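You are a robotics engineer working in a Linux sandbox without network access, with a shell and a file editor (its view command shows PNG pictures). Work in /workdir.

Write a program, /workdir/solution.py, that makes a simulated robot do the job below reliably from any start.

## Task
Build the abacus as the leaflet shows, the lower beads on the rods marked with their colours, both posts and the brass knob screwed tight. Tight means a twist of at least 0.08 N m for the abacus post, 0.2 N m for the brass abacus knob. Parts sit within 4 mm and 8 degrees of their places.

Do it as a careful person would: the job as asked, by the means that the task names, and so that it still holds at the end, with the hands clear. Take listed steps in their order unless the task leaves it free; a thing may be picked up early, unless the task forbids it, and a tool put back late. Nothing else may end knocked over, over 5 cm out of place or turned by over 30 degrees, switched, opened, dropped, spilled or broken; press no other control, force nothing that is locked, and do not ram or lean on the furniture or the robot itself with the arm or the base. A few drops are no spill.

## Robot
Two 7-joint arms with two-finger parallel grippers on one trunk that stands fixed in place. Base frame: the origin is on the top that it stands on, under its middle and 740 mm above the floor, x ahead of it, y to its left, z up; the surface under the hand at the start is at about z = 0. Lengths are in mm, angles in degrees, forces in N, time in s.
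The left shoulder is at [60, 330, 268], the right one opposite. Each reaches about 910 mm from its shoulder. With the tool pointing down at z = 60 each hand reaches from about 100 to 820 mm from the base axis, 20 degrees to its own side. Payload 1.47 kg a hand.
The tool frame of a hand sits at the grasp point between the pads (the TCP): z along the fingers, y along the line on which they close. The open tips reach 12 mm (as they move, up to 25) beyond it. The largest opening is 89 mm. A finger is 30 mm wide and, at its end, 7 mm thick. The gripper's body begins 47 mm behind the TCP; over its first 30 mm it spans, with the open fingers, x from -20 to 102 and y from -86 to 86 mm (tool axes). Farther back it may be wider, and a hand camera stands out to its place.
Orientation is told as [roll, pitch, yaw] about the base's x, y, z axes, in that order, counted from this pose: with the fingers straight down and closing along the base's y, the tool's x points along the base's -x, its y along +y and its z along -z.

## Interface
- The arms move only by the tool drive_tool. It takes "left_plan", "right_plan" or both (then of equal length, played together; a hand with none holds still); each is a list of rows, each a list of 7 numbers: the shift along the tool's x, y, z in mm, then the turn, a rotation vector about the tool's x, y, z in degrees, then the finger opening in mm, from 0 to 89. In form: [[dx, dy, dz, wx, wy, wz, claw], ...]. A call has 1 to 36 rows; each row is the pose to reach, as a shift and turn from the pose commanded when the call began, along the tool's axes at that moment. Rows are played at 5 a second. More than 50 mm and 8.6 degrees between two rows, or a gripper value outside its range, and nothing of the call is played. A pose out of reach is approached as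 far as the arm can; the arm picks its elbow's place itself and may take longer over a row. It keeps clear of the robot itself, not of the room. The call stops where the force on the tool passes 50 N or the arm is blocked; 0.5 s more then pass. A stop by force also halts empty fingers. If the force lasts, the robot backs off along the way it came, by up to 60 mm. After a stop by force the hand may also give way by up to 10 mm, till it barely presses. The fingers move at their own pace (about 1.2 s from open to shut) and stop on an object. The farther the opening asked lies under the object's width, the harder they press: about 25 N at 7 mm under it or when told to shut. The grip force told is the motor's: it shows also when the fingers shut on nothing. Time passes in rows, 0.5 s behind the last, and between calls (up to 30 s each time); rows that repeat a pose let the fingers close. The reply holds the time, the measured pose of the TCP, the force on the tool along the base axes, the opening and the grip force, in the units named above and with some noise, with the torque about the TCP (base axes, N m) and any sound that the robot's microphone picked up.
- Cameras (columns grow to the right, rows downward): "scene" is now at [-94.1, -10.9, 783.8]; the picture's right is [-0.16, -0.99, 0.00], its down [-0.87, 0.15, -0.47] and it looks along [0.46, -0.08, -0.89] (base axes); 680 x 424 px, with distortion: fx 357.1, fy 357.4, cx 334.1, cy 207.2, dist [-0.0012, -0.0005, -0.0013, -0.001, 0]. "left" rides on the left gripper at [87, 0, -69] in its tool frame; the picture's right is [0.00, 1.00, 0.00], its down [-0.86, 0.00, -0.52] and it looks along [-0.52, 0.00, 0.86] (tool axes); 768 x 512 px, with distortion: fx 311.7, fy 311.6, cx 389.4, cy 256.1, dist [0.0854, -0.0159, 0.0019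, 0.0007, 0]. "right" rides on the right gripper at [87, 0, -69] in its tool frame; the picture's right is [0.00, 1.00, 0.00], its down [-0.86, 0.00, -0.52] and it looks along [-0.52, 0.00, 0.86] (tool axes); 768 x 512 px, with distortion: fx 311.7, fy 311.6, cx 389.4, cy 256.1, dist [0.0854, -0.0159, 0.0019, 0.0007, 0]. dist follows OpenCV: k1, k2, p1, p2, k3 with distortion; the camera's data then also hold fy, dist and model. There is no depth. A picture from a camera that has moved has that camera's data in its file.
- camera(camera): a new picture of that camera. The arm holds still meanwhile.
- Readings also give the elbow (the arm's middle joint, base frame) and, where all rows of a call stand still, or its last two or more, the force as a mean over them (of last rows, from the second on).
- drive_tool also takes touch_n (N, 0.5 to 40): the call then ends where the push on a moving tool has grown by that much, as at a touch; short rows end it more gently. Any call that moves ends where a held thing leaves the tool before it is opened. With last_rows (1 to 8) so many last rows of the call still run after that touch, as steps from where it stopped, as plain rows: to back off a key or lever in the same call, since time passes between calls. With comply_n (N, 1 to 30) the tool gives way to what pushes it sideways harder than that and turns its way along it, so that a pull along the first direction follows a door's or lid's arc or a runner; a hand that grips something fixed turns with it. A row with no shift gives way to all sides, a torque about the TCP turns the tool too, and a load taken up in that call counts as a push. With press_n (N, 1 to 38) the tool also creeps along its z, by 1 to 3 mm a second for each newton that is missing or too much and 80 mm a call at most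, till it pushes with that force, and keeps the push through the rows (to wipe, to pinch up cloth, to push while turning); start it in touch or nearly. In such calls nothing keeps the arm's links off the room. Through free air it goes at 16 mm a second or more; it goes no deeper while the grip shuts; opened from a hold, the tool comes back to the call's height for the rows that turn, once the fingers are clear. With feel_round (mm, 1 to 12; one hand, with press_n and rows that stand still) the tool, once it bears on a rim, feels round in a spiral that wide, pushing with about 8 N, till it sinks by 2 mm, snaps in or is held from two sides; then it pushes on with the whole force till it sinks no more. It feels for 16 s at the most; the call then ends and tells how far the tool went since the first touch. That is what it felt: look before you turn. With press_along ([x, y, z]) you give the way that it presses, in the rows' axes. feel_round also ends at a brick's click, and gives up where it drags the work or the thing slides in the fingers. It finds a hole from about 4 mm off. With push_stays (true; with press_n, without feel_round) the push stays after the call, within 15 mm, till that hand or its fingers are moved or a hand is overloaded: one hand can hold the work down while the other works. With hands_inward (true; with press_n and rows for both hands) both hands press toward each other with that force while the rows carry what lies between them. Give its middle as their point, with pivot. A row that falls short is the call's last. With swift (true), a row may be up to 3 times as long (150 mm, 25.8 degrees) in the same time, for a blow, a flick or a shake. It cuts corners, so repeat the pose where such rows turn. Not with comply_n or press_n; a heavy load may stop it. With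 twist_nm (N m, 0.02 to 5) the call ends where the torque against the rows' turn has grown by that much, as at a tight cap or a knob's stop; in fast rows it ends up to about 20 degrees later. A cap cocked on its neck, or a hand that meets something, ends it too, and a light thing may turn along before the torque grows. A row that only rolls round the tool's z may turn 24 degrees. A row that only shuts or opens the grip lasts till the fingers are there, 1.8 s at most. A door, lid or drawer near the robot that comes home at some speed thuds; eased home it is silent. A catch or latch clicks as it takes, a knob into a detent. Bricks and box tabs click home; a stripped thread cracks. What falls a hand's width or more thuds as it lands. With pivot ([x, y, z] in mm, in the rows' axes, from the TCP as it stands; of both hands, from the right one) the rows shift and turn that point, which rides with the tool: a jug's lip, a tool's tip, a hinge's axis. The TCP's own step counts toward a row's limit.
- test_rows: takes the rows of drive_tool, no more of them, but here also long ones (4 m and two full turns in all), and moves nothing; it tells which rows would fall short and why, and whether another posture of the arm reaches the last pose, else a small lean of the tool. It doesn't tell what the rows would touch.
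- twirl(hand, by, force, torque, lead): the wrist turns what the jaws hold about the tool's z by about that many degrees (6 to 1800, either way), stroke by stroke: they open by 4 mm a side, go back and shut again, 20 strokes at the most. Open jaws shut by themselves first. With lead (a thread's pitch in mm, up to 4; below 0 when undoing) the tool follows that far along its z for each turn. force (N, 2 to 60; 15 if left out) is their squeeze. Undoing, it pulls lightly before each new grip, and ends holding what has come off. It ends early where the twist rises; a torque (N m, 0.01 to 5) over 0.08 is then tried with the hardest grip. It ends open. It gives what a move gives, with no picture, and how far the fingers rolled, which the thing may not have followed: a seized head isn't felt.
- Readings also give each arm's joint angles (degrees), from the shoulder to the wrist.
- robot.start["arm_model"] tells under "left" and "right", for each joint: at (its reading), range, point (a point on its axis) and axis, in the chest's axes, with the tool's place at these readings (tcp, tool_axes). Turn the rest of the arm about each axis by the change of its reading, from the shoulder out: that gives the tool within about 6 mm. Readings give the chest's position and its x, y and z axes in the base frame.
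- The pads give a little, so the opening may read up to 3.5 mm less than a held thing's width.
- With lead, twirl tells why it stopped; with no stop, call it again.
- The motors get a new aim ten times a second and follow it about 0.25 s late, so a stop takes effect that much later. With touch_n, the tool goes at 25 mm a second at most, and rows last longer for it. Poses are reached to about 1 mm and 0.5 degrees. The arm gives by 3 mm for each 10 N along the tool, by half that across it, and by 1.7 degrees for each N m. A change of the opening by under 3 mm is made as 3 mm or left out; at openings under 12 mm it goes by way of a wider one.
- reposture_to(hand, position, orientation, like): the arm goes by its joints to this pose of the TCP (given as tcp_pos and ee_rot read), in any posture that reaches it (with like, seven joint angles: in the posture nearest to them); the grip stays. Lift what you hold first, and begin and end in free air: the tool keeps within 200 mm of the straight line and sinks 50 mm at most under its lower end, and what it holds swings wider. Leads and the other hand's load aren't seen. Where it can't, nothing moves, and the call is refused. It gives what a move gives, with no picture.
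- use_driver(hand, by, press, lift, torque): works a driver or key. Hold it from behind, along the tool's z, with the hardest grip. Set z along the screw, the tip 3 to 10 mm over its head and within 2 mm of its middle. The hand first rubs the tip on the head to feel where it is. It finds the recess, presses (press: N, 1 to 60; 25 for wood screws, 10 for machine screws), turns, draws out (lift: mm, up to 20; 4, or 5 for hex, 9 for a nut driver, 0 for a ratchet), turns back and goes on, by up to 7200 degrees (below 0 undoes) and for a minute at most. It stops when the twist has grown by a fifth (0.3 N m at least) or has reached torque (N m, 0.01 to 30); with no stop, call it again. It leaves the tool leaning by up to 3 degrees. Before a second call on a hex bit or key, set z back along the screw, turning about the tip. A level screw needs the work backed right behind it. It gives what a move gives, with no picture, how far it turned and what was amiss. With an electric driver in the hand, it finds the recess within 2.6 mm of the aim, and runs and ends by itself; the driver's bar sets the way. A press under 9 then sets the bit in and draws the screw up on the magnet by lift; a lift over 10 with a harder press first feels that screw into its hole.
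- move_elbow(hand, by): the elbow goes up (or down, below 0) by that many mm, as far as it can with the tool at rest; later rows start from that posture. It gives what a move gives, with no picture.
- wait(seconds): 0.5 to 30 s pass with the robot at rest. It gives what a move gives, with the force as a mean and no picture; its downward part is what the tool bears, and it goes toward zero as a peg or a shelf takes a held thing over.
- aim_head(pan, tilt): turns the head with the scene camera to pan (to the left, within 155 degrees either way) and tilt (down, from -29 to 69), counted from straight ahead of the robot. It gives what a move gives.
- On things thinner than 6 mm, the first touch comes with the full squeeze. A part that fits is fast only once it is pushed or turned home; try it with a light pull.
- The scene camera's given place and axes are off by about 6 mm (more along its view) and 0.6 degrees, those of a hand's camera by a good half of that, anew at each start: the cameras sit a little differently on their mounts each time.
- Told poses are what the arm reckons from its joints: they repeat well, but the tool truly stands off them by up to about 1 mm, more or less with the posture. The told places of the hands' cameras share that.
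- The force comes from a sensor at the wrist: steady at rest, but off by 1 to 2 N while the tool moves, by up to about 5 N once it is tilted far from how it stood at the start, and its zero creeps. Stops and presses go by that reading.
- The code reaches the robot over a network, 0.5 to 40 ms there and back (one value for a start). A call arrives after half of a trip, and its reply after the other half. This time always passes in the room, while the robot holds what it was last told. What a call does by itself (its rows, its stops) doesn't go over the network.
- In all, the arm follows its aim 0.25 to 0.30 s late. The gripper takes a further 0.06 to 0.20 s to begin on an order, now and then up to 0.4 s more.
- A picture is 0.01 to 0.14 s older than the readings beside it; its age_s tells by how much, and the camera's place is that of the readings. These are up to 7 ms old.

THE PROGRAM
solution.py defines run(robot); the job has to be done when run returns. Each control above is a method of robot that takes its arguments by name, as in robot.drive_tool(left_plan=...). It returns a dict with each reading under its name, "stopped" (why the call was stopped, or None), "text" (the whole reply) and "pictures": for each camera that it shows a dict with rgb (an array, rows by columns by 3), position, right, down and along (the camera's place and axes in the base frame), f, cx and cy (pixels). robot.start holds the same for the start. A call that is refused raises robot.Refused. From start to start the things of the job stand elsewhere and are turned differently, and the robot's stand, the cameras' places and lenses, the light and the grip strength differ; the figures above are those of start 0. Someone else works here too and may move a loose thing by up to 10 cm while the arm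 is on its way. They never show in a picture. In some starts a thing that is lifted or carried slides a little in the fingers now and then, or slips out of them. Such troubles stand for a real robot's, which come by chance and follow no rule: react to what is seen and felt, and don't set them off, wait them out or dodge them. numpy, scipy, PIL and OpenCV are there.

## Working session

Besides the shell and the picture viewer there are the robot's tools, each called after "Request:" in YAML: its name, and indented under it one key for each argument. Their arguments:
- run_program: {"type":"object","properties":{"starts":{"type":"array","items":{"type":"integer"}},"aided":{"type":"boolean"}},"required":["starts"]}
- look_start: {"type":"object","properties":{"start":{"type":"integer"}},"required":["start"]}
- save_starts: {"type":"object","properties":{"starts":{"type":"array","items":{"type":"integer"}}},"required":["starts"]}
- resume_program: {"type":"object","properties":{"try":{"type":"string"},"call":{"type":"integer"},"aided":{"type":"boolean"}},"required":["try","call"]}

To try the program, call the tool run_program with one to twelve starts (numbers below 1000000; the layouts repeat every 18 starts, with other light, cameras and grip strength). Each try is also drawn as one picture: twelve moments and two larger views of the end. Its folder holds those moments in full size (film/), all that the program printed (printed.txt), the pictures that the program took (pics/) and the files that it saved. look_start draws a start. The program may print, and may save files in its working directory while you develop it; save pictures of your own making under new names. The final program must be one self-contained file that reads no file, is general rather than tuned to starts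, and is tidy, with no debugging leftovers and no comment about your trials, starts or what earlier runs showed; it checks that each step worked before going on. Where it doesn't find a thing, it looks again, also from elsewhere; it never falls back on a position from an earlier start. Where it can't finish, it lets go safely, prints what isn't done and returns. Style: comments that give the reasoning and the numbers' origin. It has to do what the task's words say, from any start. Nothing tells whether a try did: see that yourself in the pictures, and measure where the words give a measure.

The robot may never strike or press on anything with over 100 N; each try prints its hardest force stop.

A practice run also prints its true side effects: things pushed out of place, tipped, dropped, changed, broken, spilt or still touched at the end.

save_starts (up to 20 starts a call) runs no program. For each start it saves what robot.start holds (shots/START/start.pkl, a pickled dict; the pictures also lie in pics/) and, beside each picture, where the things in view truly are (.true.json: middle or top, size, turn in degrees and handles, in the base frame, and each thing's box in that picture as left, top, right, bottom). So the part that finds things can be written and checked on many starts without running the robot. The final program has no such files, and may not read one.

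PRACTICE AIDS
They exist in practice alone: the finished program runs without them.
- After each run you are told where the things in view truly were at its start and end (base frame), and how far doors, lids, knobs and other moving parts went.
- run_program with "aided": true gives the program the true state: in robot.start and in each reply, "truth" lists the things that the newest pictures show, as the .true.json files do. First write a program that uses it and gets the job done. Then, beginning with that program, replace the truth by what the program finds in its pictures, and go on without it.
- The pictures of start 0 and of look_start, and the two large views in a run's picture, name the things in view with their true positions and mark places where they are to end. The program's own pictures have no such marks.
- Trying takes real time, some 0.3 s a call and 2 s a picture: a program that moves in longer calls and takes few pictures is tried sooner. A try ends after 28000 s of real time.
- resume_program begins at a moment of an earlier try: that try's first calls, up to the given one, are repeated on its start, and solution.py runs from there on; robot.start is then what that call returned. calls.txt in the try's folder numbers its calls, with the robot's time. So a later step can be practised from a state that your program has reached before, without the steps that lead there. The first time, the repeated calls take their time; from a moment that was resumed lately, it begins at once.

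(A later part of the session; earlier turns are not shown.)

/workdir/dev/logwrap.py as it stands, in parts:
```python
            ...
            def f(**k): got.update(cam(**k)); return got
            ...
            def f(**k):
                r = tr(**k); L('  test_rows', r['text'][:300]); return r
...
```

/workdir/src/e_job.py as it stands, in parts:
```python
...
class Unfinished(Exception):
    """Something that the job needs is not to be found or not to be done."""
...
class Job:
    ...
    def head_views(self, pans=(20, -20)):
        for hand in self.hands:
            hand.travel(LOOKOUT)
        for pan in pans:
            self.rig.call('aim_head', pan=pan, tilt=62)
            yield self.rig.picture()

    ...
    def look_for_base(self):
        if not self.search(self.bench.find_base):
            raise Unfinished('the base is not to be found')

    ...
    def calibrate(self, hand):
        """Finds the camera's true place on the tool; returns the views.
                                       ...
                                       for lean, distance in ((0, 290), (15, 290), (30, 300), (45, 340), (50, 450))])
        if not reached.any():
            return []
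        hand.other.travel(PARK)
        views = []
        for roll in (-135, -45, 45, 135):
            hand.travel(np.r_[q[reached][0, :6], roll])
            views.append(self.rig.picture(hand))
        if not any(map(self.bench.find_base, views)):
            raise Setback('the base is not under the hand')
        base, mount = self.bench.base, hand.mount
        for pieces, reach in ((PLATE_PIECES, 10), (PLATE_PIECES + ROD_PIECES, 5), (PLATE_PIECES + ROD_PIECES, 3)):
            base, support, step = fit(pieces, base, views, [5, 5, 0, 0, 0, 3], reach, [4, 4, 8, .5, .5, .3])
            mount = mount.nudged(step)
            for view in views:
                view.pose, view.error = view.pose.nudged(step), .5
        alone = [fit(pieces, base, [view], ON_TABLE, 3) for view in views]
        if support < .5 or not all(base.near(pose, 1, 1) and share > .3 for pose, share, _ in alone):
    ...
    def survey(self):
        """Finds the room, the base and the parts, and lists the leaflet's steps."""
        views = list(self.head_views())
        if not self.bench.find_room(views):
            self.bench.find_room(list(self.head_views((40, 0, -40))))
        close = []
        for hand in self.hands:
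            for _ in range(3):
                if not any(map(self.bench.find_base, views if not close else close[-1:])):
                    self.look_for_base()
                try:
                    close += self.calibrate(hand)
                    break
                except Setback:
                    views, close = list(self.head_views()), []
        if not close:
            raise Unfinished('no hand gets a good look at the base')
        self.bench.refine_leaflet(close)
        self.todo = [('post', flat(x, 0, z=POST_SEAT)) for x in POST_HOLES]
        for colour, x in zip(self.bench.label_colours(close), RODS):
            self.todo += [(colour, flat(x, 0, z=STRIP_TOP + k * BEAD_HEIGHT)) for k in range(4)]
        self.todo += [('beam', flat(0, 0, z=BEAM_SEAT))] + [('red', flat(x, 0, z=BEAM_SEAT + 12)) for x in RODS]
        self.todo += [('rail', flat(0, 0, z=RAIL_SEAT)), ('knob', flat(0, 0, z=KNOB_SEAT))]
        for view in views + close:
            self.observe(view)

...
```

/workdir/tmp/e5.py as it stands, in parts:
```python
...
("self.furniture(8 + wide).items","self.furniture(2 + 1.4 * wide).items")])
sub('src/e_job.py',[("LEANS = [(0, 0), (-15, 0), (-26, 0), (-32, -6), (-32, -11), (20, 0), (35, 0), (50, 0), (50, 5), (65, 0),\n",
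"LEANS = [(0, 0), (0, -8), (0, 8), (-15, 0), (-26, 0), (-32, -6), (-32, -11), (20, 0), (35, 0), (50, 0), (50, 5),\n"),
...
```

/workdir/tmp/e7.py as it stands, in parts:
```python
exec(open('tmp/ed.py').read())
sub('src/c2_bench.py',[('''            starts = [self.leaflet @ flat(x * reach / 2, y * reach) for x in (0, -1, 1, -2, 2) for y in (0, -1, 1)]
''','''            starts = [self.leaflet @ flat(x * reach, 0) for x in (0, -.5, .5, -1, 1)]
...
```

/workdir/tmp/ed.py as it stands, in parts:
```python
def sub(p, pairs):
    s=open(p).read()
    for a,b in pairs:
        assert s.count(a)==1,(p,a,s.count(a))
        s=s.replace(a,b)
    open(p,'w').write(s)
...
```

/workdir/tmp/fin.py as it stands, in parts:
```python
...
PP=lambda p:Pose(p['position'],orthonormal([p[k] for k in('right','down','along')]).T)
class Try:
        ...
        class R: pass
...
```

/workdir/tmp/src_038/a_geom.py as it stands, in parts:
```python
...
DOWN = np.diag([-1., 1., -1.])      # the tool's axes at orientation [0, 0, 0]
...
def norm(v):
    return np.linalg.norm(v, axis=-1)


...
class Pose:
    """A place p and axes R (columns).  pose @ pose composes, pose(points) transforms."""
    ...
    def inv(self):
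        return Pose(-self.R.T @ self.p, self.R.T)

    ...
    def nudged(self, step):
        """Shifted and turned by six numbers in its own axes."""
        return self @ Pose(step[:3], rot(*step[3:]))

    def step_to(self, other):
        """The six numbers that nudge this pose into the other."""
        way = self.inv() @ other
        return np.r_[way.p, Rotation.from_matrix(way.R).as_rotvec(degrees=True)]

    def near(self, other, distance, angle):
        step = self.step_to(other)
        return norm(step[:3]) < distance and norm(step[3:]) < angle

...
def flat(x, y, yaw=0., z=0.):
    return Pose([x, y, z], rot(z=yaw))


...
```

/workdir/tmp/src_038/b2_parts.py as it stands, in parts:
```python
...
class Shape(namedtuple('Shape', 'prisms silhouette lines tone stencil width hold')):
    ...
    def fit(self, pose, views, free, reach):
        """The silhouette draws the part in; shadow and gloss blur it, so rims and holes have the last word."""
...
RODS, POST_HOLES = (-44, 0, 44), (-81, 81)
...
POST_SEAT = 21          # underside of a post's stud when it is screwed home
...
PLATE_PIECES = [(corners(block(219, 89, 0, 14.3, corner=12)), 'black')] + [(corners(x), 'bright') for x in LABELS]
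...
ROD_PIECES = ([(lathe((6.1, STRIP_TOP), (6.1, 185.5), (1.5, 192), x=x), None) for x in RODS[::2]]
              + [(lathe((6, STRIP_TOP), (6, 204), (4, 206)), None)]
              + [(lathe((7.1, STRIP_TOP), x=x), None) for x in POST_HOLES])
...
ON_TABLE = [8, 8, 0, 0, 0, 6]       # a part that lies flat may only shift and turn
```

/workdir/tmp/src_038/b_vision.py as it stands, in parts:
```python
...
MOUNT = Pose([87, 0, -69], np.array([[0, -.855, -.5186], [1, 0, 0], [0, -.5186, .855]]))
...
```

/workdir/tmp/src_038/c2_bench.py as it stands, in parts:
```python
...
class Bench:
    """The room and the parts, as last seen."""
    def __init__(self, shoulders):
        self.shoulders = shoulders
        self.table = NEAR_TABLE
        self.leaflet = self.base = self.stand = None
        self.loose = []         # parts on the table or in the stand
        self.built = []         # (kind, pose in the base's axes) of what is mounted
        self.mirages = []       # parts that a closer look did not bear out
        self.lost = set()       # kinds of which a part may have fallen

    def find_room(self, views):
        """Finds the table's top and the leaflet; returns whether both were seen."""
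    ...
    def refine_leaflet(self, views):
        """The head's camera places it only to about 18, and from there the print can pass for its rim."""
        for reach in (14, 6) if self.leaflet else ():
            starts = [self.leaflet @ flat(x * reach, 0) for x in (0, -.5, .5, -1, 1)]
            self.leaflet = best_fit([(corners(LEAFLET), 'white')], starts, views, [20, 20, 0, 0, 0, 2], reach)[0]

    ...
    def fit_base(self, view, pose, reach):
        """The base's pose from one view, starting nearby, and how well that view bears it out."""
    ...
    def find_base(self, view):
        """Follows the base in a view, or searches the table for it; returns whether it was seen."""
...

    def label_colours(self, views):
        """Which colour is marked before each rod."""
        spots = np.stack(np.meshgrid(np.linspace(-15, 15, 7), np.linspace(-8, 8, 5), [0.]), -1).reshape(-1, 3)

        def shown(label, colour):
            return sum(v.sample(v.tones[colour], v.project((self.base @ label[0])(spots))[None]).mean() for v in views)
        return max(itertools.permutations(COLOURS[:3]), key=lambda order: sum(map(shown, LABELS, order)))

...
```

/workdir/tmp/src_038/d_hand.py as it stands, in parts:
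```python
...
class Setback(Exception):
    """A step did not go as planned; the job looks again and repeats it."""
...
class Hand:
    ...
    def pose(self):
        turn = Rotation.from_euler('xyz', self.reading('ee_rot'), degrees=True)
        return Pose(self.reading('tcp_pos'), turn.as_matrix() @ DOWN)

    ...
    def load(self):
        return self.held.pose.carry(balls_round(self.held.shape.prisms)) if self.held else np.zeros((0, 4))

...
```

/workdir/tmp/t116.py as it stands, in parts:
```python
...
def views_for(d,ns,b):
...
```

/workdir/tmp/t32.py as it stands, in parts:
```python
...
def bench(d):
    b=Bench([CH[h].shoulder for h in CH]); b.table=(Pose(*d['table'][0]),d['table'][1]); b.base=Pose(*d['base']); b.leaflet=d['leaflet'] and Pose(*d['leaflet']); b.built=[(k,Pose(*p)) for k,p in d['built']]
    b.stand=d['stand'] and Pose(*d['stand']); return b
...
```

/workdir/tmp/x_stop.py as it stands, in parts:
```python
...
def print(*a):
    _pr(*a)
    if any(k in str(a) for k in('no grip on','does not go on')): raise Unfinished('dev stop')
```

View /workdir/tmp/o.png

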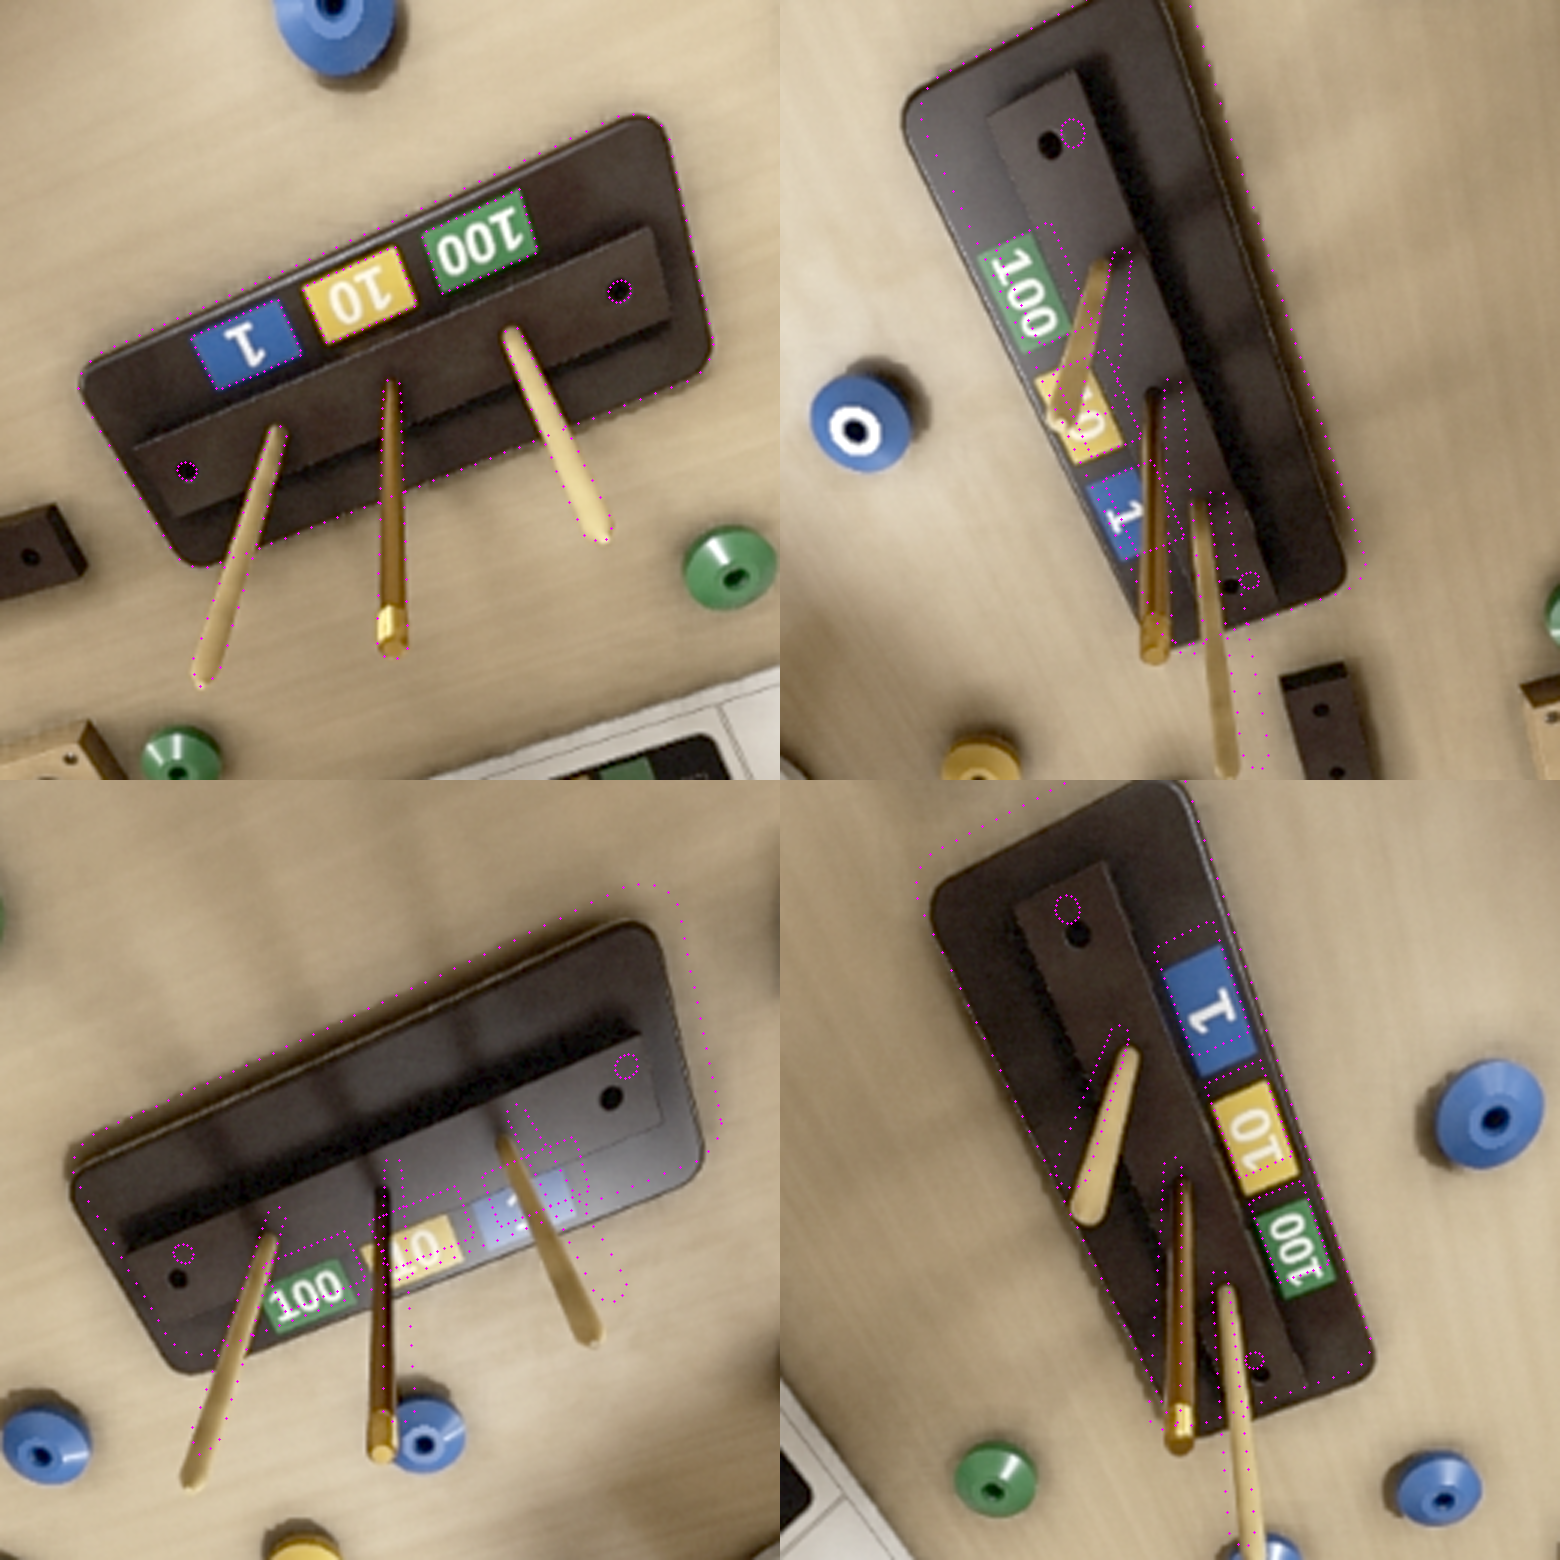

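```bash
cd /workdir && cat > tmp/e8.py <<'E'
exec(open('tmp/ed.py').read())
s=open('src/e_job.py').read()
i=s.index("        if not any(map(self.bench.find_base, views)):\n            raise Setback('the base is not under the hand')")
j=s.index("        self.todo = [('post', flat(x, 0, z=POST_SEAT))")
s=s[:i]+'''        step = self.bench.reconcile(views)
        if step is None:
            raise Setback('the views of the base disagree')
        hand.mount, hand.error = hand.mount.nudged(step), .5
        return views

    def survey(self):
        """Finds the room, the base and the parts, and lists the leaflet's steps."""
        views = list(self.head_views())
        if not self.bench.find_room(views):
            self.bench.find_room(list(self.head_views((40, 0, -40))))
        close = []
        for hand in self.hands:
            for attempt in range(3):
                if attempt:
                    views = list(self.head_views())
                if (attempt or not close) and not any(map(self.bench.find_base, views)):
                    self.look_for_base()
                with contextlib.suppress(Setback):
                    close += self.calibrate(hand)
                    break
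        if not close:
            raise Unfinished('no hand gets a good look at the base')
        self.bench.refine_leaflet(close)
'''+s[j:]
open('src/e_job.py','w').write(s)
sub('src/e_job.py',[("zip(self.bench.label_colours(close), RODS)","zip(self.bench.colours, RODS)")])
sub('src/c2_bench.py',[("""        self.leaflet = self.base = self.stand = None
""","""        self.leaflet = self.base = self.stand = None
        self.colours = None     # what the labels before the rods show
"""),
('''    def label_colours(self, views):
''','''    def reconcile(self, views):
        """Measures the base from views all round it; returns their camera's correction, or None if they disagree."""
        seen = [(view, self.fit_base(view, self.base, 9)[0]) for view in views if self.find_base(view)]
        if not seen:
            return None
        # Each view alone is off to its own side, further than an outline's fit reaches; their mean is not.
        base = Pose(np.mean([pose.p for _, pose in seen], 0), self.base.R)
        mount = Pose(np.mean([(base.p - pose.p) @ view.pose.R for view, pose in seen], 0))
        told = [view.pose for view in views]
        for view in views:
            view.pose = view.pose @ mount
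        for pieces, reach in ((PLATE_PIECES, 10), (PLATE_PIECES + ROD_PIECES, 5), (PLATE_PIECES + ROD_PIECES, 3)):
            base, support, step = fit(pieces, base, views, [5, 5, 0, 0, 0, 3], reach, [4, 4, 8, .5, .5, .3])
            for view in views:
                view.pose, view.error = view.pose.nudged(step), .5
        alone = [fit(pieces, base, [view], ON_TABLE, 3) for view in views]
        if support < .5 or not all(base.near(pose, 1, 1) and share > .3 for pose, share, _ in alone):
            return None
        self.base = base
        self.colours = self.label_colours(views)
        return told[0].step_to(views[0].pose)

    def label_colours(self, views):
''')])
E
python3 tmp/e8.py && ./mk.sh final && cat > tmp/t117.py <<'E'
exec(open('tmp/t116.py').read())
from multiprocessing import Pool
cv2.setNumThreads(1)
def old(b,views):
    if not any(map(b.find_base,views)): return None
    base=b.base; t=views[0].pose
    for pieces,reach in((PLATE_PIECES,10),(PLATE_PIECES+ROD_PIECES,5),(PLATE_PIECES+ROD_PIECES,3)):
        base,sup,step=fit(pieces,base,views,[5,5,0,0,0,3],reach,[4,4,8,.5,.5,.3])
        for v in views: v.pose=v.pose.nudged(step); v.error=.5
    al=[fit(pieces,base,[v],ON_TABLE,3) for v in views]
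    if sup<.5 or not all(base.near(p,1,1) and s>.3 for p,s,_ in al): return None
    b.base=base; return t.step_to(views[0].pose)
def one(d):
    names=sorted(os.path.basename(f)[:-4] for f in glob.glob(d+'/pics/*.png')); out=[]
    b=Bench([CH[h].shoulder for h in('left','right')]); hv=views_for(d,names[3:5],b); b.find_room(hv); any(map(b.find_base,hv)); b0=b.base
    rng=np.random.default_rng(int(d.split('start')[1]))
    for ns in (names[5:9],names[9:13]):
        if len({n.split('_')[1] for n in ns})>1 or 'scene' in ns[0]: continue
        V=views_for(d,ns,b); P=[v.pose for v in V]
        if norm(np.std([(p@MOUNT.inv()).p for p in P],0))>5: continue
        def go(f,err):
            b.base=b0
            for v,p in zip(V,P): v.pose,v.error=p.nudged(err),6.
            s=f(b,V); return None if s is None else (V[0].pose,b.base,min(fit(PLATE_PIECES+ROD_PIECES,b.base,[v],np.zeros(6),2)[1] for v in V))
        z=np.zeros(6); o,n=go(old,z),go(Bench.reconcile,z); col=b.colours
        ref=n or o; row=f"{d[5:]:14s} {ns[0][4]} old {'ok' if o else '--'} new {'ok' if n else '--'} {col and col[0][0]+col[1][0]+col[2][0]}"
        if n: row+=f" worst {n[2]:.2f} mount {P[0].step_to(n[0]).round(1)}"
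        if o and n: row+=f" diff {norm(o[0].step_to(n[0])[:3]):.2f}mm {norm(o[0].step_to(n[0])[3:]):.2f}deg"
        for k in range(2):
            e=rng.normal(size=6)*[4,4,5,.6,.6,.4]; r=[go(f,e) for f in(old,Bench.reconcile)]
            row+=' | '+' '.join('FAIL' if x is None else f"{norm(x[0].step_to(ref[0])[:3]):4.1f}" for x in r)
        out.append(row)
    return out
if sys.argv[0].endswith('t117.py'):
    import multiprocessing as mp; sys.modules['x']=sys.modules['__main__']
    with mp.get_context('fork').Pool(os.cpu_count()) as p:
        for rows in p.imap(one,sorted(sum((glob.glob(f'runs/{a}_start*') for a in sys.argv[1:]),[]))): print('\n'.join(rows),flush=True)
E
nproc; time OMP_NUM_THREADS=1 OPENBLAS_NUM_THREADS=1 python3 tmp/t117.py 038 034
```

```text
1905 solution.py
2
034_start100   l old ok new ok gyb worst 0.59 mount [-0.7 -1.5 -1.3  0.1  0.1  0. ] diff 0.04mm 0.01deg | FAIL  0.9 | FAIL  0.9
034_start100   r old ok new ok gyb worst 0.61 mount [ 2.4 -2.   5.4 -0.   0.   0.1] diff 0.04mm 0.03deg |  0.1  0.1 |  0.4  0.4
034_start101   l old ok new ok gyb worst 0.63 mount [ 0.1  1.1 -1.1 -0.2  0.2  0. ] diff 0.02mm 0.01deg | FAIL  0.3 |  0.9  0.8
034_start101   r old ok new ok gyb worst 0.64 mount [-1.1 -0.1  1.8 -0.1 -0.3 -0.1] diff 0.04mm 0.03deg |  1.0  1.0 | FAIL  0.1
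034_start102   l old ok new ok gyb worst 0.64 mount [ 1.4 -2.   0.8 -0.2  0.  -0. ] diff 0.02mm 0.01deg | FAIL  0.7 |  1.3  1.4
034_start102   r old ok new ok gyb worst 0.63 mount [-1.6  2.5 -5.6 -0.5 -0.1 -0.1] diff 0.04mm 0.02deg | FAIL  0.4 |  1.0  1.0
034_start103   l old ok new ok gyb worst 0.61 mount [ 1.5  0.6 -1.7  0.1  0.2  0. ] diff 0.05mm 0.02deg |  1.2  1.2 | FAIL  0.4
034_start103   r old ok new ok gyb worst 0.61 mount [-2.8 -3.   5.8  0.2 -0.  -0. ] diff 0.05mm 0.03deg |  0.2  0.2 |  1.0  0.9
034_start104   l old ok new ok gyb worst 0.62 mount [-0.6 -3.1  2.5 -0.2  0.1  0. ] diff 0.02mm 0.00deg |  0.1  0.0 | FAIL  0.5
034_start104   r old ok new ok gyb worst 0.67 mount [ 3.4 -2.6  1.3  0.3  0.1  0.1] diff 0.06mm 0.04deg | FAIL  0.3 | FAIL  0.4
034_start105   l old ok new ok gyb worst 0.83 mount [-2.2 -2.4 -3.1  0.   0.3  0.1] diff 0.02mm 0.01deg |  0.7  0.7 |  1.6  1.7
034_start105   r old ok new ok gyb worst 0.82 mount [ 1.8  2.   4.  -0.2 -0.1 -0. ] diff 0.03mm 0.01deg |  0.4  0.4 |  0.2  0.2
034_start106   l old ok new ok gyb worst 0.80 mount [ 0.9 -3.3 -5.3 -0.3  0.   0.1] diff 0.02mm 0.01deg |  1.1  1.2 |  0.1  0.1
034_start106   r old ok new ok gyb worst 0.77 mount [-3.4  1.1 -4.2 -0.   0.4  0.2] diff 0.05mm 0.02deg |  0.1  0.1 |  0.0  0.0
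034_start107   l old ok new ok gyb worst 0.63 mount [-1.4 -1.1  0.7  0.2  0.1  0. ] diff 0.02mm 0.01deg | FAIL  0.7 | FAIL  0.4
034_start107   r old ok new ok gyb worst 0.61 mount [ 2.5 -4.3 -0.8  0.2  0.2  0.1] diff 0.06mm 0.04deg |  1.1  1.0 |  0.4  0.4
034_start108   l old ok new ok gyb worst 0.68 mount [ 1.8 -4.7  6.4 -0.4  0.1  0. ] diff 0.06mm 0.02deg | FAIL  0.5 | FAIL  0.6
034_start108   r old ok new ok gyb worst 0.59 mount [-3.6 -1.8 -0.1 -0.3  0.1  0. ] diff 0.06mm 0.03deg |  0.4  0.3 |  1.5  1.5
034_start109   l old ok new ok gyb worst 0.66 mount [-2.8 -1.2  0.2 -0.2  0.2  0.1] diff 0.03mm 0.02deg |  0.2  0.1 |  0.6  0.6
034_start109   r old ok new ok gyb worst 0.68 mount [-3.1 -0.5  1.4 -0.4  0.1 -0. ] diff 0.03mm 0.02deg |  0.1  0.0 |  1.0  0.9
034_start110   l old ok new ok gyb worst 0.76 mount [ 0.4 -1.7  6.5 -0.3 -0.1  0. ] diff 0.03mm 0.01deg |  0.3  0.3 | FAIL  0.1
034_start110   r old ok new ok gyb worst 0.73 mount [-2.  -0.7  8.8  0.4 -0.3 -0.1] diff 0.05mm 0.03deg |  0.0  0.1 | FAIL FAIL
034_start111   l old ok new ok gyb worst 0.80 mount [ 2.6  1.4  7.7 -0.  -0.3 -0.1] diff 0.02mm 0.01deg |  1.3  1.3 |  0.7  0.7
034_start111   r old ok new ok gyb worst 0.75 mount [-4.1 -1.1  3.6 -0.2  0.2  0. ] diff 0.06mm 0.03deg |  0.7  0.8 | FAIL  1.0
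038_start112   l old ok new ok gyb worst 0.74 mount [ 1.2 -0.5  4.3 -0.2  0.2  0.1] diff 0.05mm 0.02deg | FAIL  1.5 |  0.8  0.7
038_start112   r old ok new ok gyb worst 0.78 mount [ 1.  -4.4 -0.2 -0.3  0.1  0. ] diff 0.03mm 0.02deg |  0.7  0.8 |  0.4  0.3
038_start113   l old ok new ok gyb worst 0.55 mount [-0.8 -2.7 -1.3  0.   0.1  0. ] diff 0.03mm 0.00deg | FAIL  1.4 |  0.3  0.3
038_start113   r old ok new ok gyb worst 0.58 mount [-1.5  0.6  3.4 -0.3 -0.1 -0. ] diff 0.02mm 0.02deg |  0.6  0.6 | FAIL  0.3
038_start114   l old ok new ok gyb worst 0.75 mount [ 2.  -1.1 -3.6 -0.3  0.2  0.1] diff 0.09mm 0.03deg |  0.2  0.2 |  0.1  0.2
038_start114   r old -- new ok gyb worst 0.68 mount [ 0.3 -6.5 -1.7  0.2 -0.1  0. ] | FAIL FAIL |  0.1  0.2
038_start115   l old ok new ok gyb worst 0.58 mount [ 2.1  0.2  2.5 -0.   0.3  0.1] diff 0.07mm 0.04deg | FAIL  0.5 |  0.4  0.4
038_start115   r old ok new ok gyb worst 0.65 mount [-0.4  3.6 -3.9 -0.6  0.1  0. ] diff 0.01mm 0.00deg | FAIL  0.4 |  0.2  0.2
038_start116   l old ok new ok gyb worst 0.76 mount [-0.4 -1.  -1.1 -0.1  0.2  0.1] diff 0.02mm 0.01deg |  0.7  0.8 |  0.5  0.6
038_start116   r old ok new ok gyb worst 0.78 mount [-0.9 -0.2  3.6 -0.2 -0.3 -0.1] diff 0.05mm 0.02deg |  0.1  0.1 |  0.1  0.1
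038_start117   l old ok new ok gyb worst 0.78 mount [ 3.  -5.1  0.1 -0.1  0.3  0. ] diff 0.09mm 0.06deg |  0.4  0.3 |  0.8  0.9
038_start117   r old ok new ok gyb worst 0.69 mount [ 0.5 -1.8  2.4 -0.3  0.3  0.2] diff 0.00mm 0.00deg |  0.0  0.0 | FAIL  0.0
038_start118   l old ok new ok gyb worst 0.65 mount [-1.6  1.8  1.7  0.   0.1  0. ] diff 0.03mm 0.01deg |  0.2  0.2 |  0.1  0.0
038_start118   r old ok new ok gyb worst 0.61 mount [-0.5  1.3 -0.4  0.   0.  -0. ] diff 0.02mm 0.00deg |  0.9  0.9 | FAIL  0.2
038_start119   l old ok new ok gyb worst 0.57 mount [ 0.3  3.1  0.6 -0.7  0.3  0. ] diff 0.05mm 0.02deg |  0.0  0.1 |  0.1  0.1
038_start119   r old ok new ok gyb worst 0.61 mount [0.2 1.  0.4 0.1 0.4 0.1] diff 0.04mm 0.03deg |  0.5  0.5 | FAIL  0.1
038_start120   l old ok new ok gyb worst 0.60 mount [ -0.8   1.  -10.7  -0.   -0.3  -0.1] diff 0.03mm 0.02deg |  1.0  1.1 |  0.9  0.9
038_start120   r old ok new ok gyb worst 0.61 mount [ 1.9 -4.9  6.9 -0.3 -0.   0. ] diff 0.04mm 0.02deg |  0.9  0.9 | FAIL  0.2
038_start121   l old ok new ok gyb worst 0.62 mount [-0.4  0.5  0.2 -0.3  0.1  0.1] diff 0.01mm 0.00deg |  0.1  0.0 |  0.6  0.6
038_start121   r old ok new ok gyb worst 0.61 mount [-2.7 -2.3  6.8 -0.1 -0.1 -0. ] diff 0.05mm 0.03deg |  0.3  0.5 |  0.0  0.0
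038_start122   l old ok new ok gyb worst 0.61 mount [ 1.6 -1.1 -5.8  0.1 -0.  -0. ] diff 0.03mm 0.02deg | FAIL  0.2 |  0.1  0.1
038_start122   r old ok new ok gyb worst 0.68 mount [3.2 3.5 2.2 0.1 0.1 0. ] diff 0.06mm 0.04deg |  1.6  1.6 | FAIL  0.3
038_start123   l old ok new ok gyb worst 0.69 mount [ 0.7 -1.9 -8.5 -0.2  0.2 -0.2] diff 0.03mm 0.00deg |  0.1  0.0 |  1.2  1.1
038_start123   r old ok new ok gyb worst 0.83 mount [-1.3 -1.3 -6.  -0.   0.2  0. ] diff 0.02mm 0.00deg |  0.7  0.8 |  0.4  0.3
real	3m44.645s
user	6m4.422s
sys	0m1.418s
```

```bash
cd /workdir && python3 tmp/ends.py 038; cat tmp/ends.py
```

```text
(400, 640, 3)
# last scene frame of each try of a run, cut round the abacus:  ends.py NNN
import sys,re
RUN=sys.argv[1]; sys.argv=sys.argv[:1]
exec(open('tmp/fin.py').read())
ims=[]
for d in sorted(glob.glob(f'runs/{RUN}_start*'),key=lambda x:int(x.split('start')[1])):
    im=cv2.imread(sorted(glob.glob(d+'/film/*.png'))[-1]); h,w=im.shape[:2]
    f=im.astype(int); blue=(f[...,0]>f[...,2]+25)&(f[...,0]>70); green=(f[...,1]>f[...,2]+20)&(f[...,1]>60); red=(f[...,2]>2.4*f[...,1])&(f[...,2]>120)
    s=sum(cv2.GaussianBlur(m.astype(np.float32),(0,0),16)**.5*k for m,k in((blue,1),(green,1),(red,1.5))); y,x=np.unravel_index(s.argmax(),s.shape)
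    r=int(w*.085); x=np.clip(x,r,w-r); y=np.clip(y-5,r,h-r)
    c=cv2.resize(im[y-r:y+r,x-r:x+r],(384,384),interpolation=cv2.INTER_CUBIC); c=(255*(c/255)**.75).astype(np.uint8)
    cv2.putText(c,d.split('start')[1],(4,22),0,.8,(255,255,255),2); ims.append(c)
sheet(ims,'tmp/o.png',4,(384,384)); print(im.shape)
```

View /workdir/tmp/o.png

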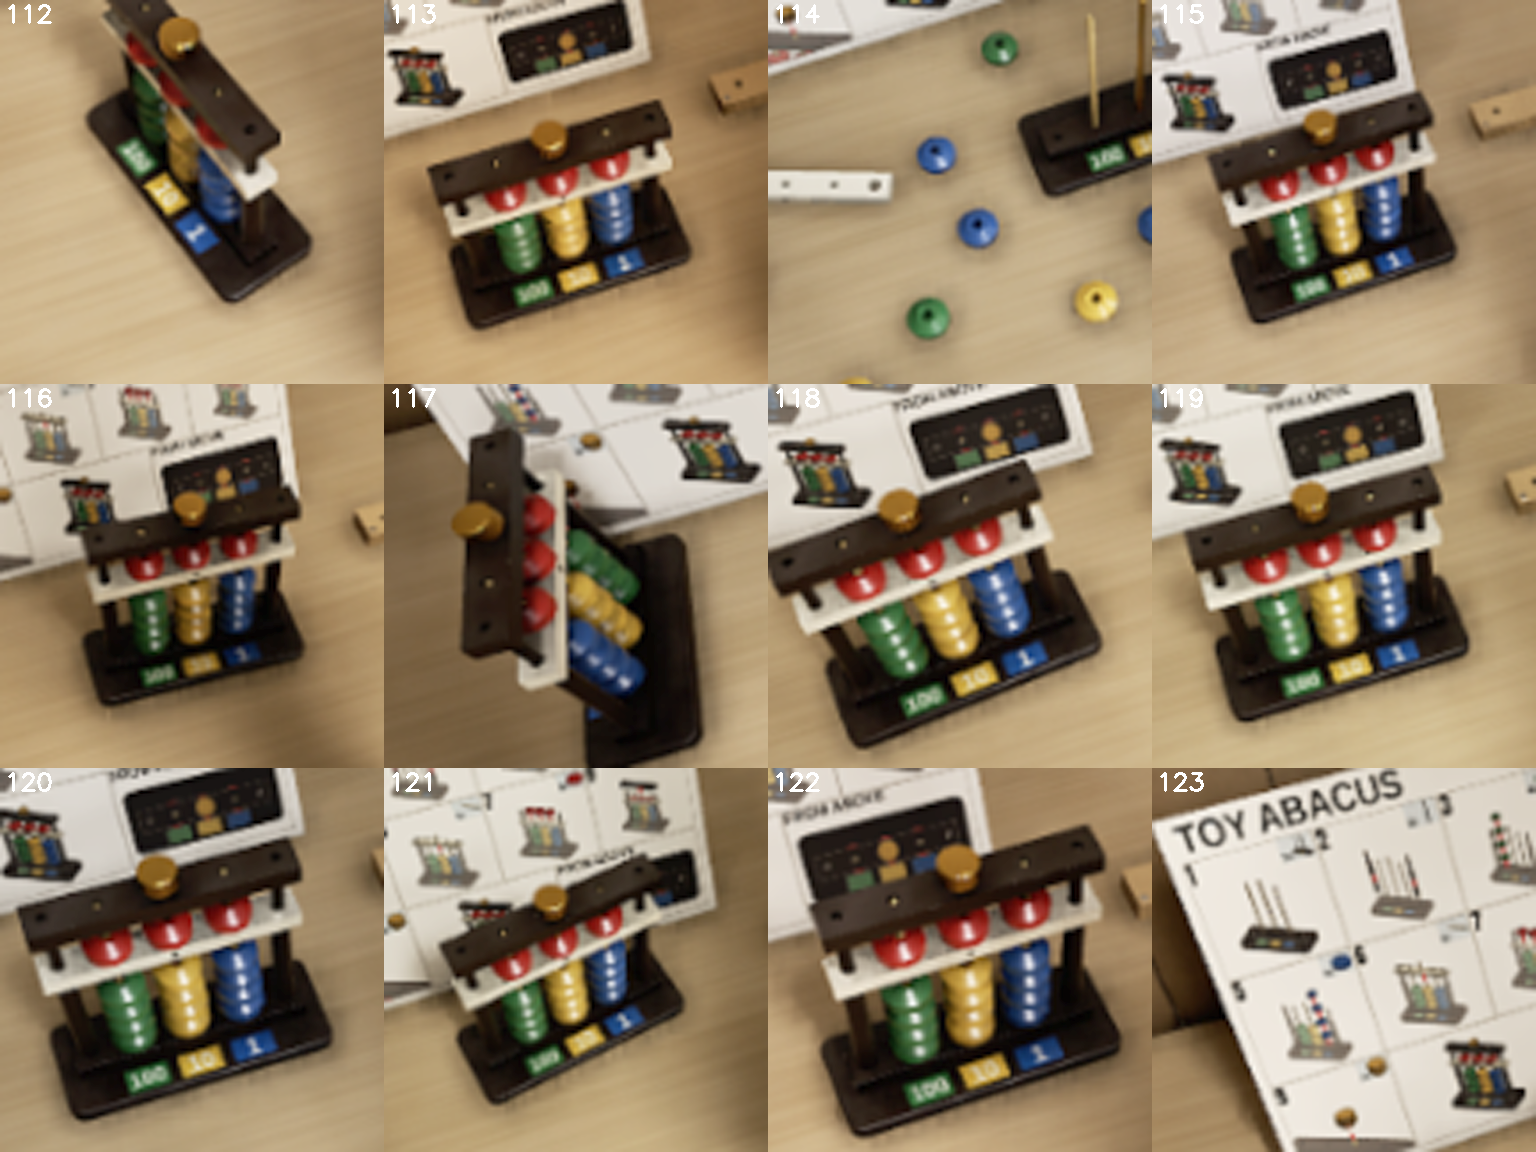

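View /workdir/runs/038_start123/film.png

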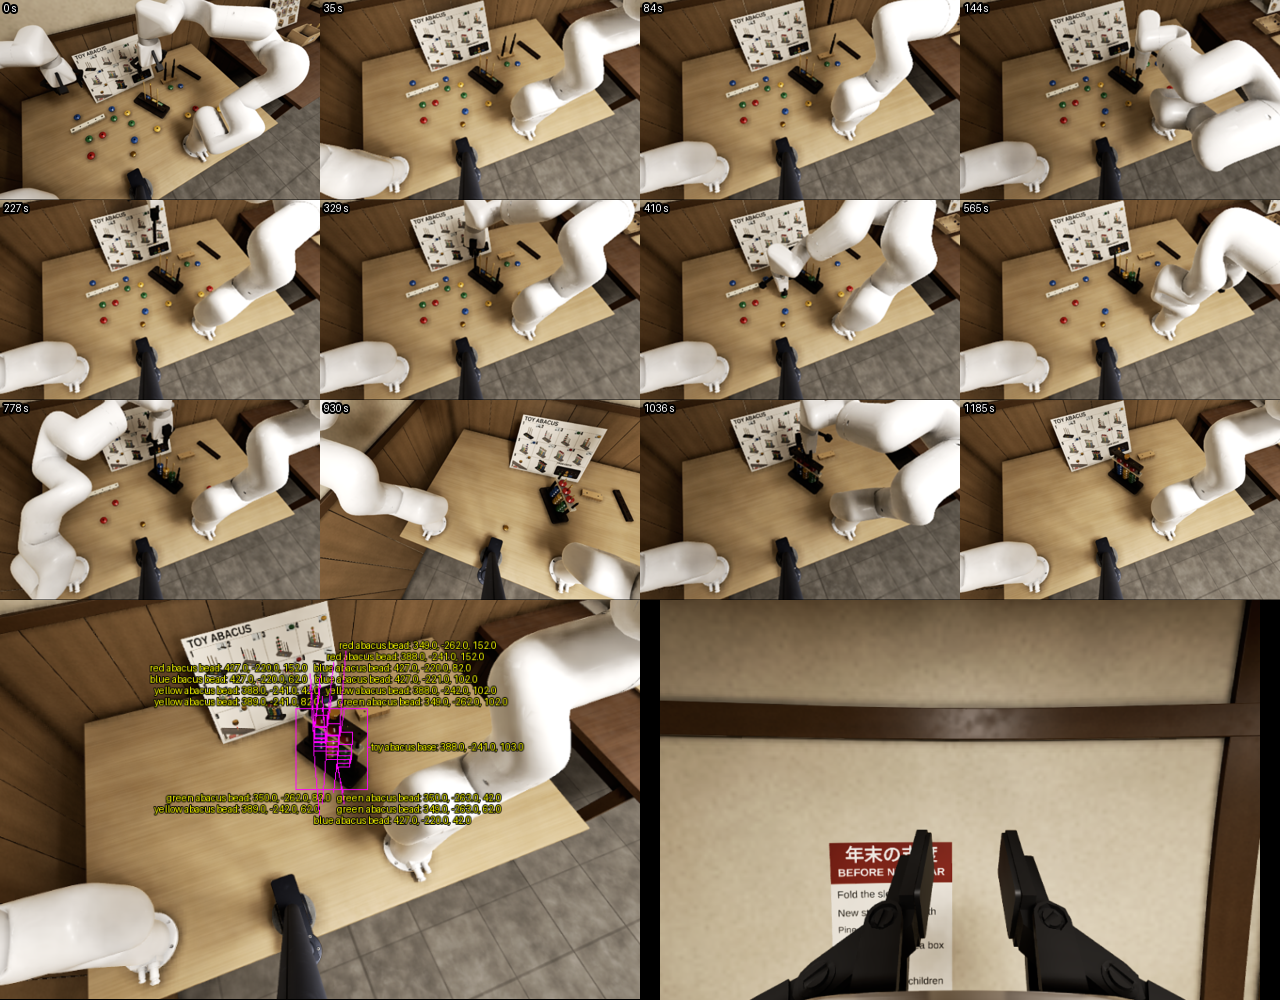

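```bash
cd /workdir && cat > tmp/t118.py <<'E'
import sys; D=sys.argv[1]; A,B=int(sys.argv[2]),int(sys.argv[3]); sys.argv=sys.argv[:1]
exec(open('tmp/fin.py').read())
for f in sorted(glob.glob(D+'/pics/*.png'))[A:B]:
    pic=json.load(open(f[:-4]+'.json')); n=os.path.basename(f)[:-4]
    if 'scene' in n: print(n,end=' ; '); continue
    t=PP(pic)@MOUNT.inv(); t=Pose(t.p,t.R@DOWN); print(n,t.p.round().astype(int).tolist(),f'y{t.yaw:.0f} t{t.tilt:.0f}',end=' ; ')
print()
E
echo 121; python3 tmp/t118.py runs/038_start121 13 200; echo 122; python3 tmp/t118.py runs/038_start122 13 36; sed -n 30,175p runs/038_start122/calls.txt | awk '{printf "%s:%d %s, ",$1,$2,substr($4,1,3)}'
```

```text
121
047_right [370, -421, 228] y75 t0 ; 052_right [372, -352, 228] y75 t0 ; 057_right [370, -383, 228] y90 t0 ; 062_right [371, -362, 228] y45 t0 ; 064_right [371, -362, 228] y45 t0 ; 068_right [371, -361, 228] y120 t0 ; 078_right [331, -11, 396] y-24 t0 ; 081_right [331, -12, 291] y-24 t0 ; 137_right [-174, -75, 228] y45 t0 ; 145_scene ; 148_scene ; 153_right [372, -423, 228] y105 t0 ; 155_right [372, -423, 228] y105 t0 ; 159_right [371, -422, 228] y15 t0 ; 168_right [360, -171, 397] y-24 t0 ; 171_right [360, -171, 291] y-24 t0 ; 215_right [381, -304, 267] y75 t0 ; 220_right [381, -303, 86] y75 t0 ; 227_right [338, -49, 266] y84 t0 ; 235_right [338, -47, 266] y83 t0 ; 242_left [46, -125, 266] y-45 t0 ; 246_left [43, -125, 87] y-45 t0 ; 255_left [339, -48, 267] y83 t0 ; 262_left [337, -47, 267] y83 t0 ; 270_right [135, -124, 261] y-105 t15 ; 274_right [125, -169, 88] y-105 t15 ; 282_right [249, 10, 262] y-120 t15 ; 290_right [221, -40, 267] y-60 t0 ; 294_right [221, -41, 86] y-15 t0 ; 302_right [336, -49, 267] y-63 t0 ; 309_right [337, -49, 267] y-63 t0 ; 313_right [189, 57, 247] y-165 t26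 ; 317_right [113, 36, 84] y-165 t26 ; 325_right [351, 132, 246] y-150 t26 ; 333_right [260, 80, 266] y-60 t0 ; 337_right [260, 80, 87] y-30 t0 ; 341_right [309, 99, 86] y-45 t0 ; 349_right [337, -48, 267] y-63 t0 ; 356_right [337, -49, 267] y-63 t1 ; 360_right [224, 187, 267] y-75 t0 ; 364_right [224, 187, 87] y-75 t0 ; 372_right [344, -92, 266] y-46 t0 ; 379_right [344, -90, 265] y-46 t1 ; 383_right [186, -554, 267] y-90 t0 ; 387_right [185, -554, 87] y-90 t0 ; 395_right [345, -92, 267] y-46 t0 ; 402_right [345, -92, 267] y-46 t0 ; 406_right [258, -439, 261] y-165 t15 ; 410_right [243, -496, 262] y135 t15 ; 414_right [209, -463, 88] y135 t15 ; 422_right [351, -589, 261] y150 t15 ; 430_right [301, -561, 266] y-165 t0 ; 434_right [300, -561, 87] y-135 t0 ; 442_right [346, -92, 267] y-46 t0 ; 449_right [345, -92, 267] y-46 t0 ; 453_right [57, -106, 234] y-90 t32 ; 457_right [55, -201, 82] y-90 t32 ; 464_right [290, 121, 235] y-120 t32 ; 473_right [221, 0, 266] y-30 t0 ; 477_right [220, -1, 87] y-15 t0 ; 484_right [345, -92, 266] y-46 t0 ; 491_right [345, -92, 266] y-46 t1 ; 495_right [244, -115, 267] y-0 t0 ; 500_right [244, -116, 87] y15 t0 ; 507_right [352, -136, 267] y-63 t0 ; 514_right [352, -135, 267] y-63 t0 ; 518_right [151, 134, 267] y-0 t0 ; 522_right [149, 135, 87] y0 t0 ; 529_right [353, -135, 267] y-63 t0 ; 537_right [353, -136, 266] y-63 t1 ; 542_right [220, 311, 267] y-135 t0 ; 546_right [221, 311, 86] y-135 t0 ; 554_right [353, -136, 267] y83 t0 ; 561_right [353, -136, 267] y83 t0 ; 567_scene ; 570_scene ; 574_left [320, 330, 548] y60 t0 ; 577_left [319, 330, 547] y180 t0 ; 580_left [319, 330, 548] y-60 t0 ; 586_right [112, -568, 246] y105 t26 ; 590_right [91, -494, 84] y105 t26 ; 597_right [273, -692, 247] y120 t26 ; 606_right [220, -601, 266] y180 t0 ; 610_right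 [220, -602, 87] y-135 t0 ; 617_right [352, -135, 267] y-63 t0 ; 624_right [353, -135, 267] y-63 t0 ; 628_right [370, 136, 267] y-82 t0 ; 632_right [371, 136, 87] y-82 t0 ; 640_right [218, -115, 267] y-80 t0 ; 648_right [346, -93, 267] y-80 t0 ; 652_right [151, 62, 266] y-15 t0 ; 656_right [152, 62, 87] y-15 t0 ; 663_right [338, -49, 266] y-80 t0 ; 670_right [338, -48, 265] y-80 t1 ; 674_right [172, -104, 266] y-105 t0 ; 679_right [171, -104, 87] y-150 t0 ; 686_right [346, -92, 266] y-80 t0 ; 693_right [346, -90, 267] y-80 t1 ; 697_right [110, 92, 257] y-30 t20 ; 701_right [56, 122, 87] y-30 t20 ; 708_right [290, 79, 256] y-30 t20 ; 717_right [220, 119, 267] y-15 t0 ; 721_right [220, 120, 87] y-15 t0 ; 728_right [353, -135, 266] y-80 t0 ; 735_right [352, -134, 266] y-80 t1 ; 739_right [289, -343, 267] y-90 t0 ; 743_right [288, -342, 86] y-90 t0 ; 750_right [218, -116, 268] y-79 t0 ; 762_right [345, -92, 268] y-80 t0 ; 769_left [226, -281, 267] y135 t0 ; 773_left [226, -282, 87] y150 t0 ; 780_left [347, -91, 257] y156 t0 ; 
122
047_right [520, -421, 228] y15 t0 ; 049_right [520, -421, 228] y15 t0 ; 053_right [520, -420, 228] y105 t0 ; 064_right [423, -84, 396] y-33 t0 ; 067_right [423, -84, 291] y-33 t0 ; 116_right [521, -360, 228] y-105 t0 ; 118_right [521, -360, 228] y-105 t0 ; 122_right [520, -361, 229] y166 t0 ; 131_right [428, -246, 396] y-32 t0 ; 134_right [427, -245, 291] y-32 t0 ; 221_right [426, -245, 396] y-32 t0 ; 225_right [426, -245, 291] y-32 t0 ; 268_right [532, -260, 266] y45 t0 ; 273_right [532, -261, 86] y45 t0 ; 278_right [313, -38, 267] y135 t0 ; 282_right [314, -38, 86] y105 t0 ; 290_right [422, -120, 266] y75 t0 ; 297_right [422, -121, 267] y75 t0 ; 301_right [242, -189, 266] y135 t0 ; 305_right [241, -189, 86] y150 t0 ; 313_right [423, -122, 267] y75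 t0 ; 320_right [422, -122, 266] y75 t0 ; 324_right [436, 156, 266] y135 t0 ; 
30:44 cam, 31:47 rep, 32:48 wai, 33:48 cam, 34:51 rep, 35:52 wai, 36:52 cam, 37:65 dri, 38:67 dri, 39:68 wai, 40:68 cam, 41:70 wai, 42:70 cam, 43:73 dri, 44:74 wai, 45:74 cam, 46:77 dri, 47:77 tes, 48:80 dri, 49:82 dri, 50:84 dri, 51:90 rep, 52:91 wai, 53:91 cam, 54:93 dri, 55:94 wai, 56:94 cam, 57:95 dri, 58:98 dri, 59:98 dri, 60:99 dri, 61:100 dri, 62:102 dri, 63:106 dri, 64:107 dri, 65:109 dri, 66:110 dri, 67:119 twi, 68:122 dri, 69:123 dri, 70:132 twi, 71:135 dri, 72:135 dri, 73:145 twi, 74:148 dri, 75:148 dri, 76:158 twi, 77:160 dri, 78:161 dri, 79:170 twi, 80:173 dri, 81:174 dri, 82:191 twi, 83:193 dri, 84:194 dri, 85:196 dri, 86:197 dri, 87:198 dri, 88:204 dri, 89:205 dri, 90:206 dri, 91:208 dri, 92:209 dri, 93:212 dri, 94:213 wai, 95:213 cam, 96:214 wai, 97:214 cam, 98:217 dri, 99:218 wai, 100:218 cam, 101:221 dri, 102:222 tes, 103:225 dri, 104:226 dri, 105:228 dri, 106:231 dri, 107:232 wai, 108:232 cam, 109:234 dri, 110:235 wai, 111:235 cam, 112:237 dri, 113:239 dri, 114:240 dri, 115:241 dri, 116:242 dri, 117:243 dri, 118:244 dri, 119:245 dri, 120:246 dri, 121:247 dri, 122:248 dri, 123:249 dri, 124:250 dri, 125:251 dri, 126:252 dri, 127:253 dri, 128:254 dri, 129:255 dri, 130:256 dri, 131:257 dri, 132:258 dri, 133:259 dri, 134:260 dri, 135:260 dri, 136:262 dri, 137:263 dri, 138:264 dri, 139:265 dri, 140:266 dri, 141:267 dri, 142:268 dri, 143:269 dri, 144:270 dri, 145:271 dri, 146:272 dri, 147:273 dri, 148:274 dri, 149:275 dri, 150:276 dri, 151:277 dri, 152:278 dri, 153:279 dri, 154:280 dri, 155:281 dri, 156:282 dri, 157:284 dri, 158:284 dri, 159:285 dri, 160:286 dri, 161:287 dri, 162:289 dri, 163:289 dri, 164:290 dri, 165:291 dri, 166:292 dri, 167:293 dri, 168:294 dri, 169:295 dri, 170:296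 dri, 171:297 dri, 172:299 dri, 173:299 dri, 174:300 dri, 175:301 dri, 
```

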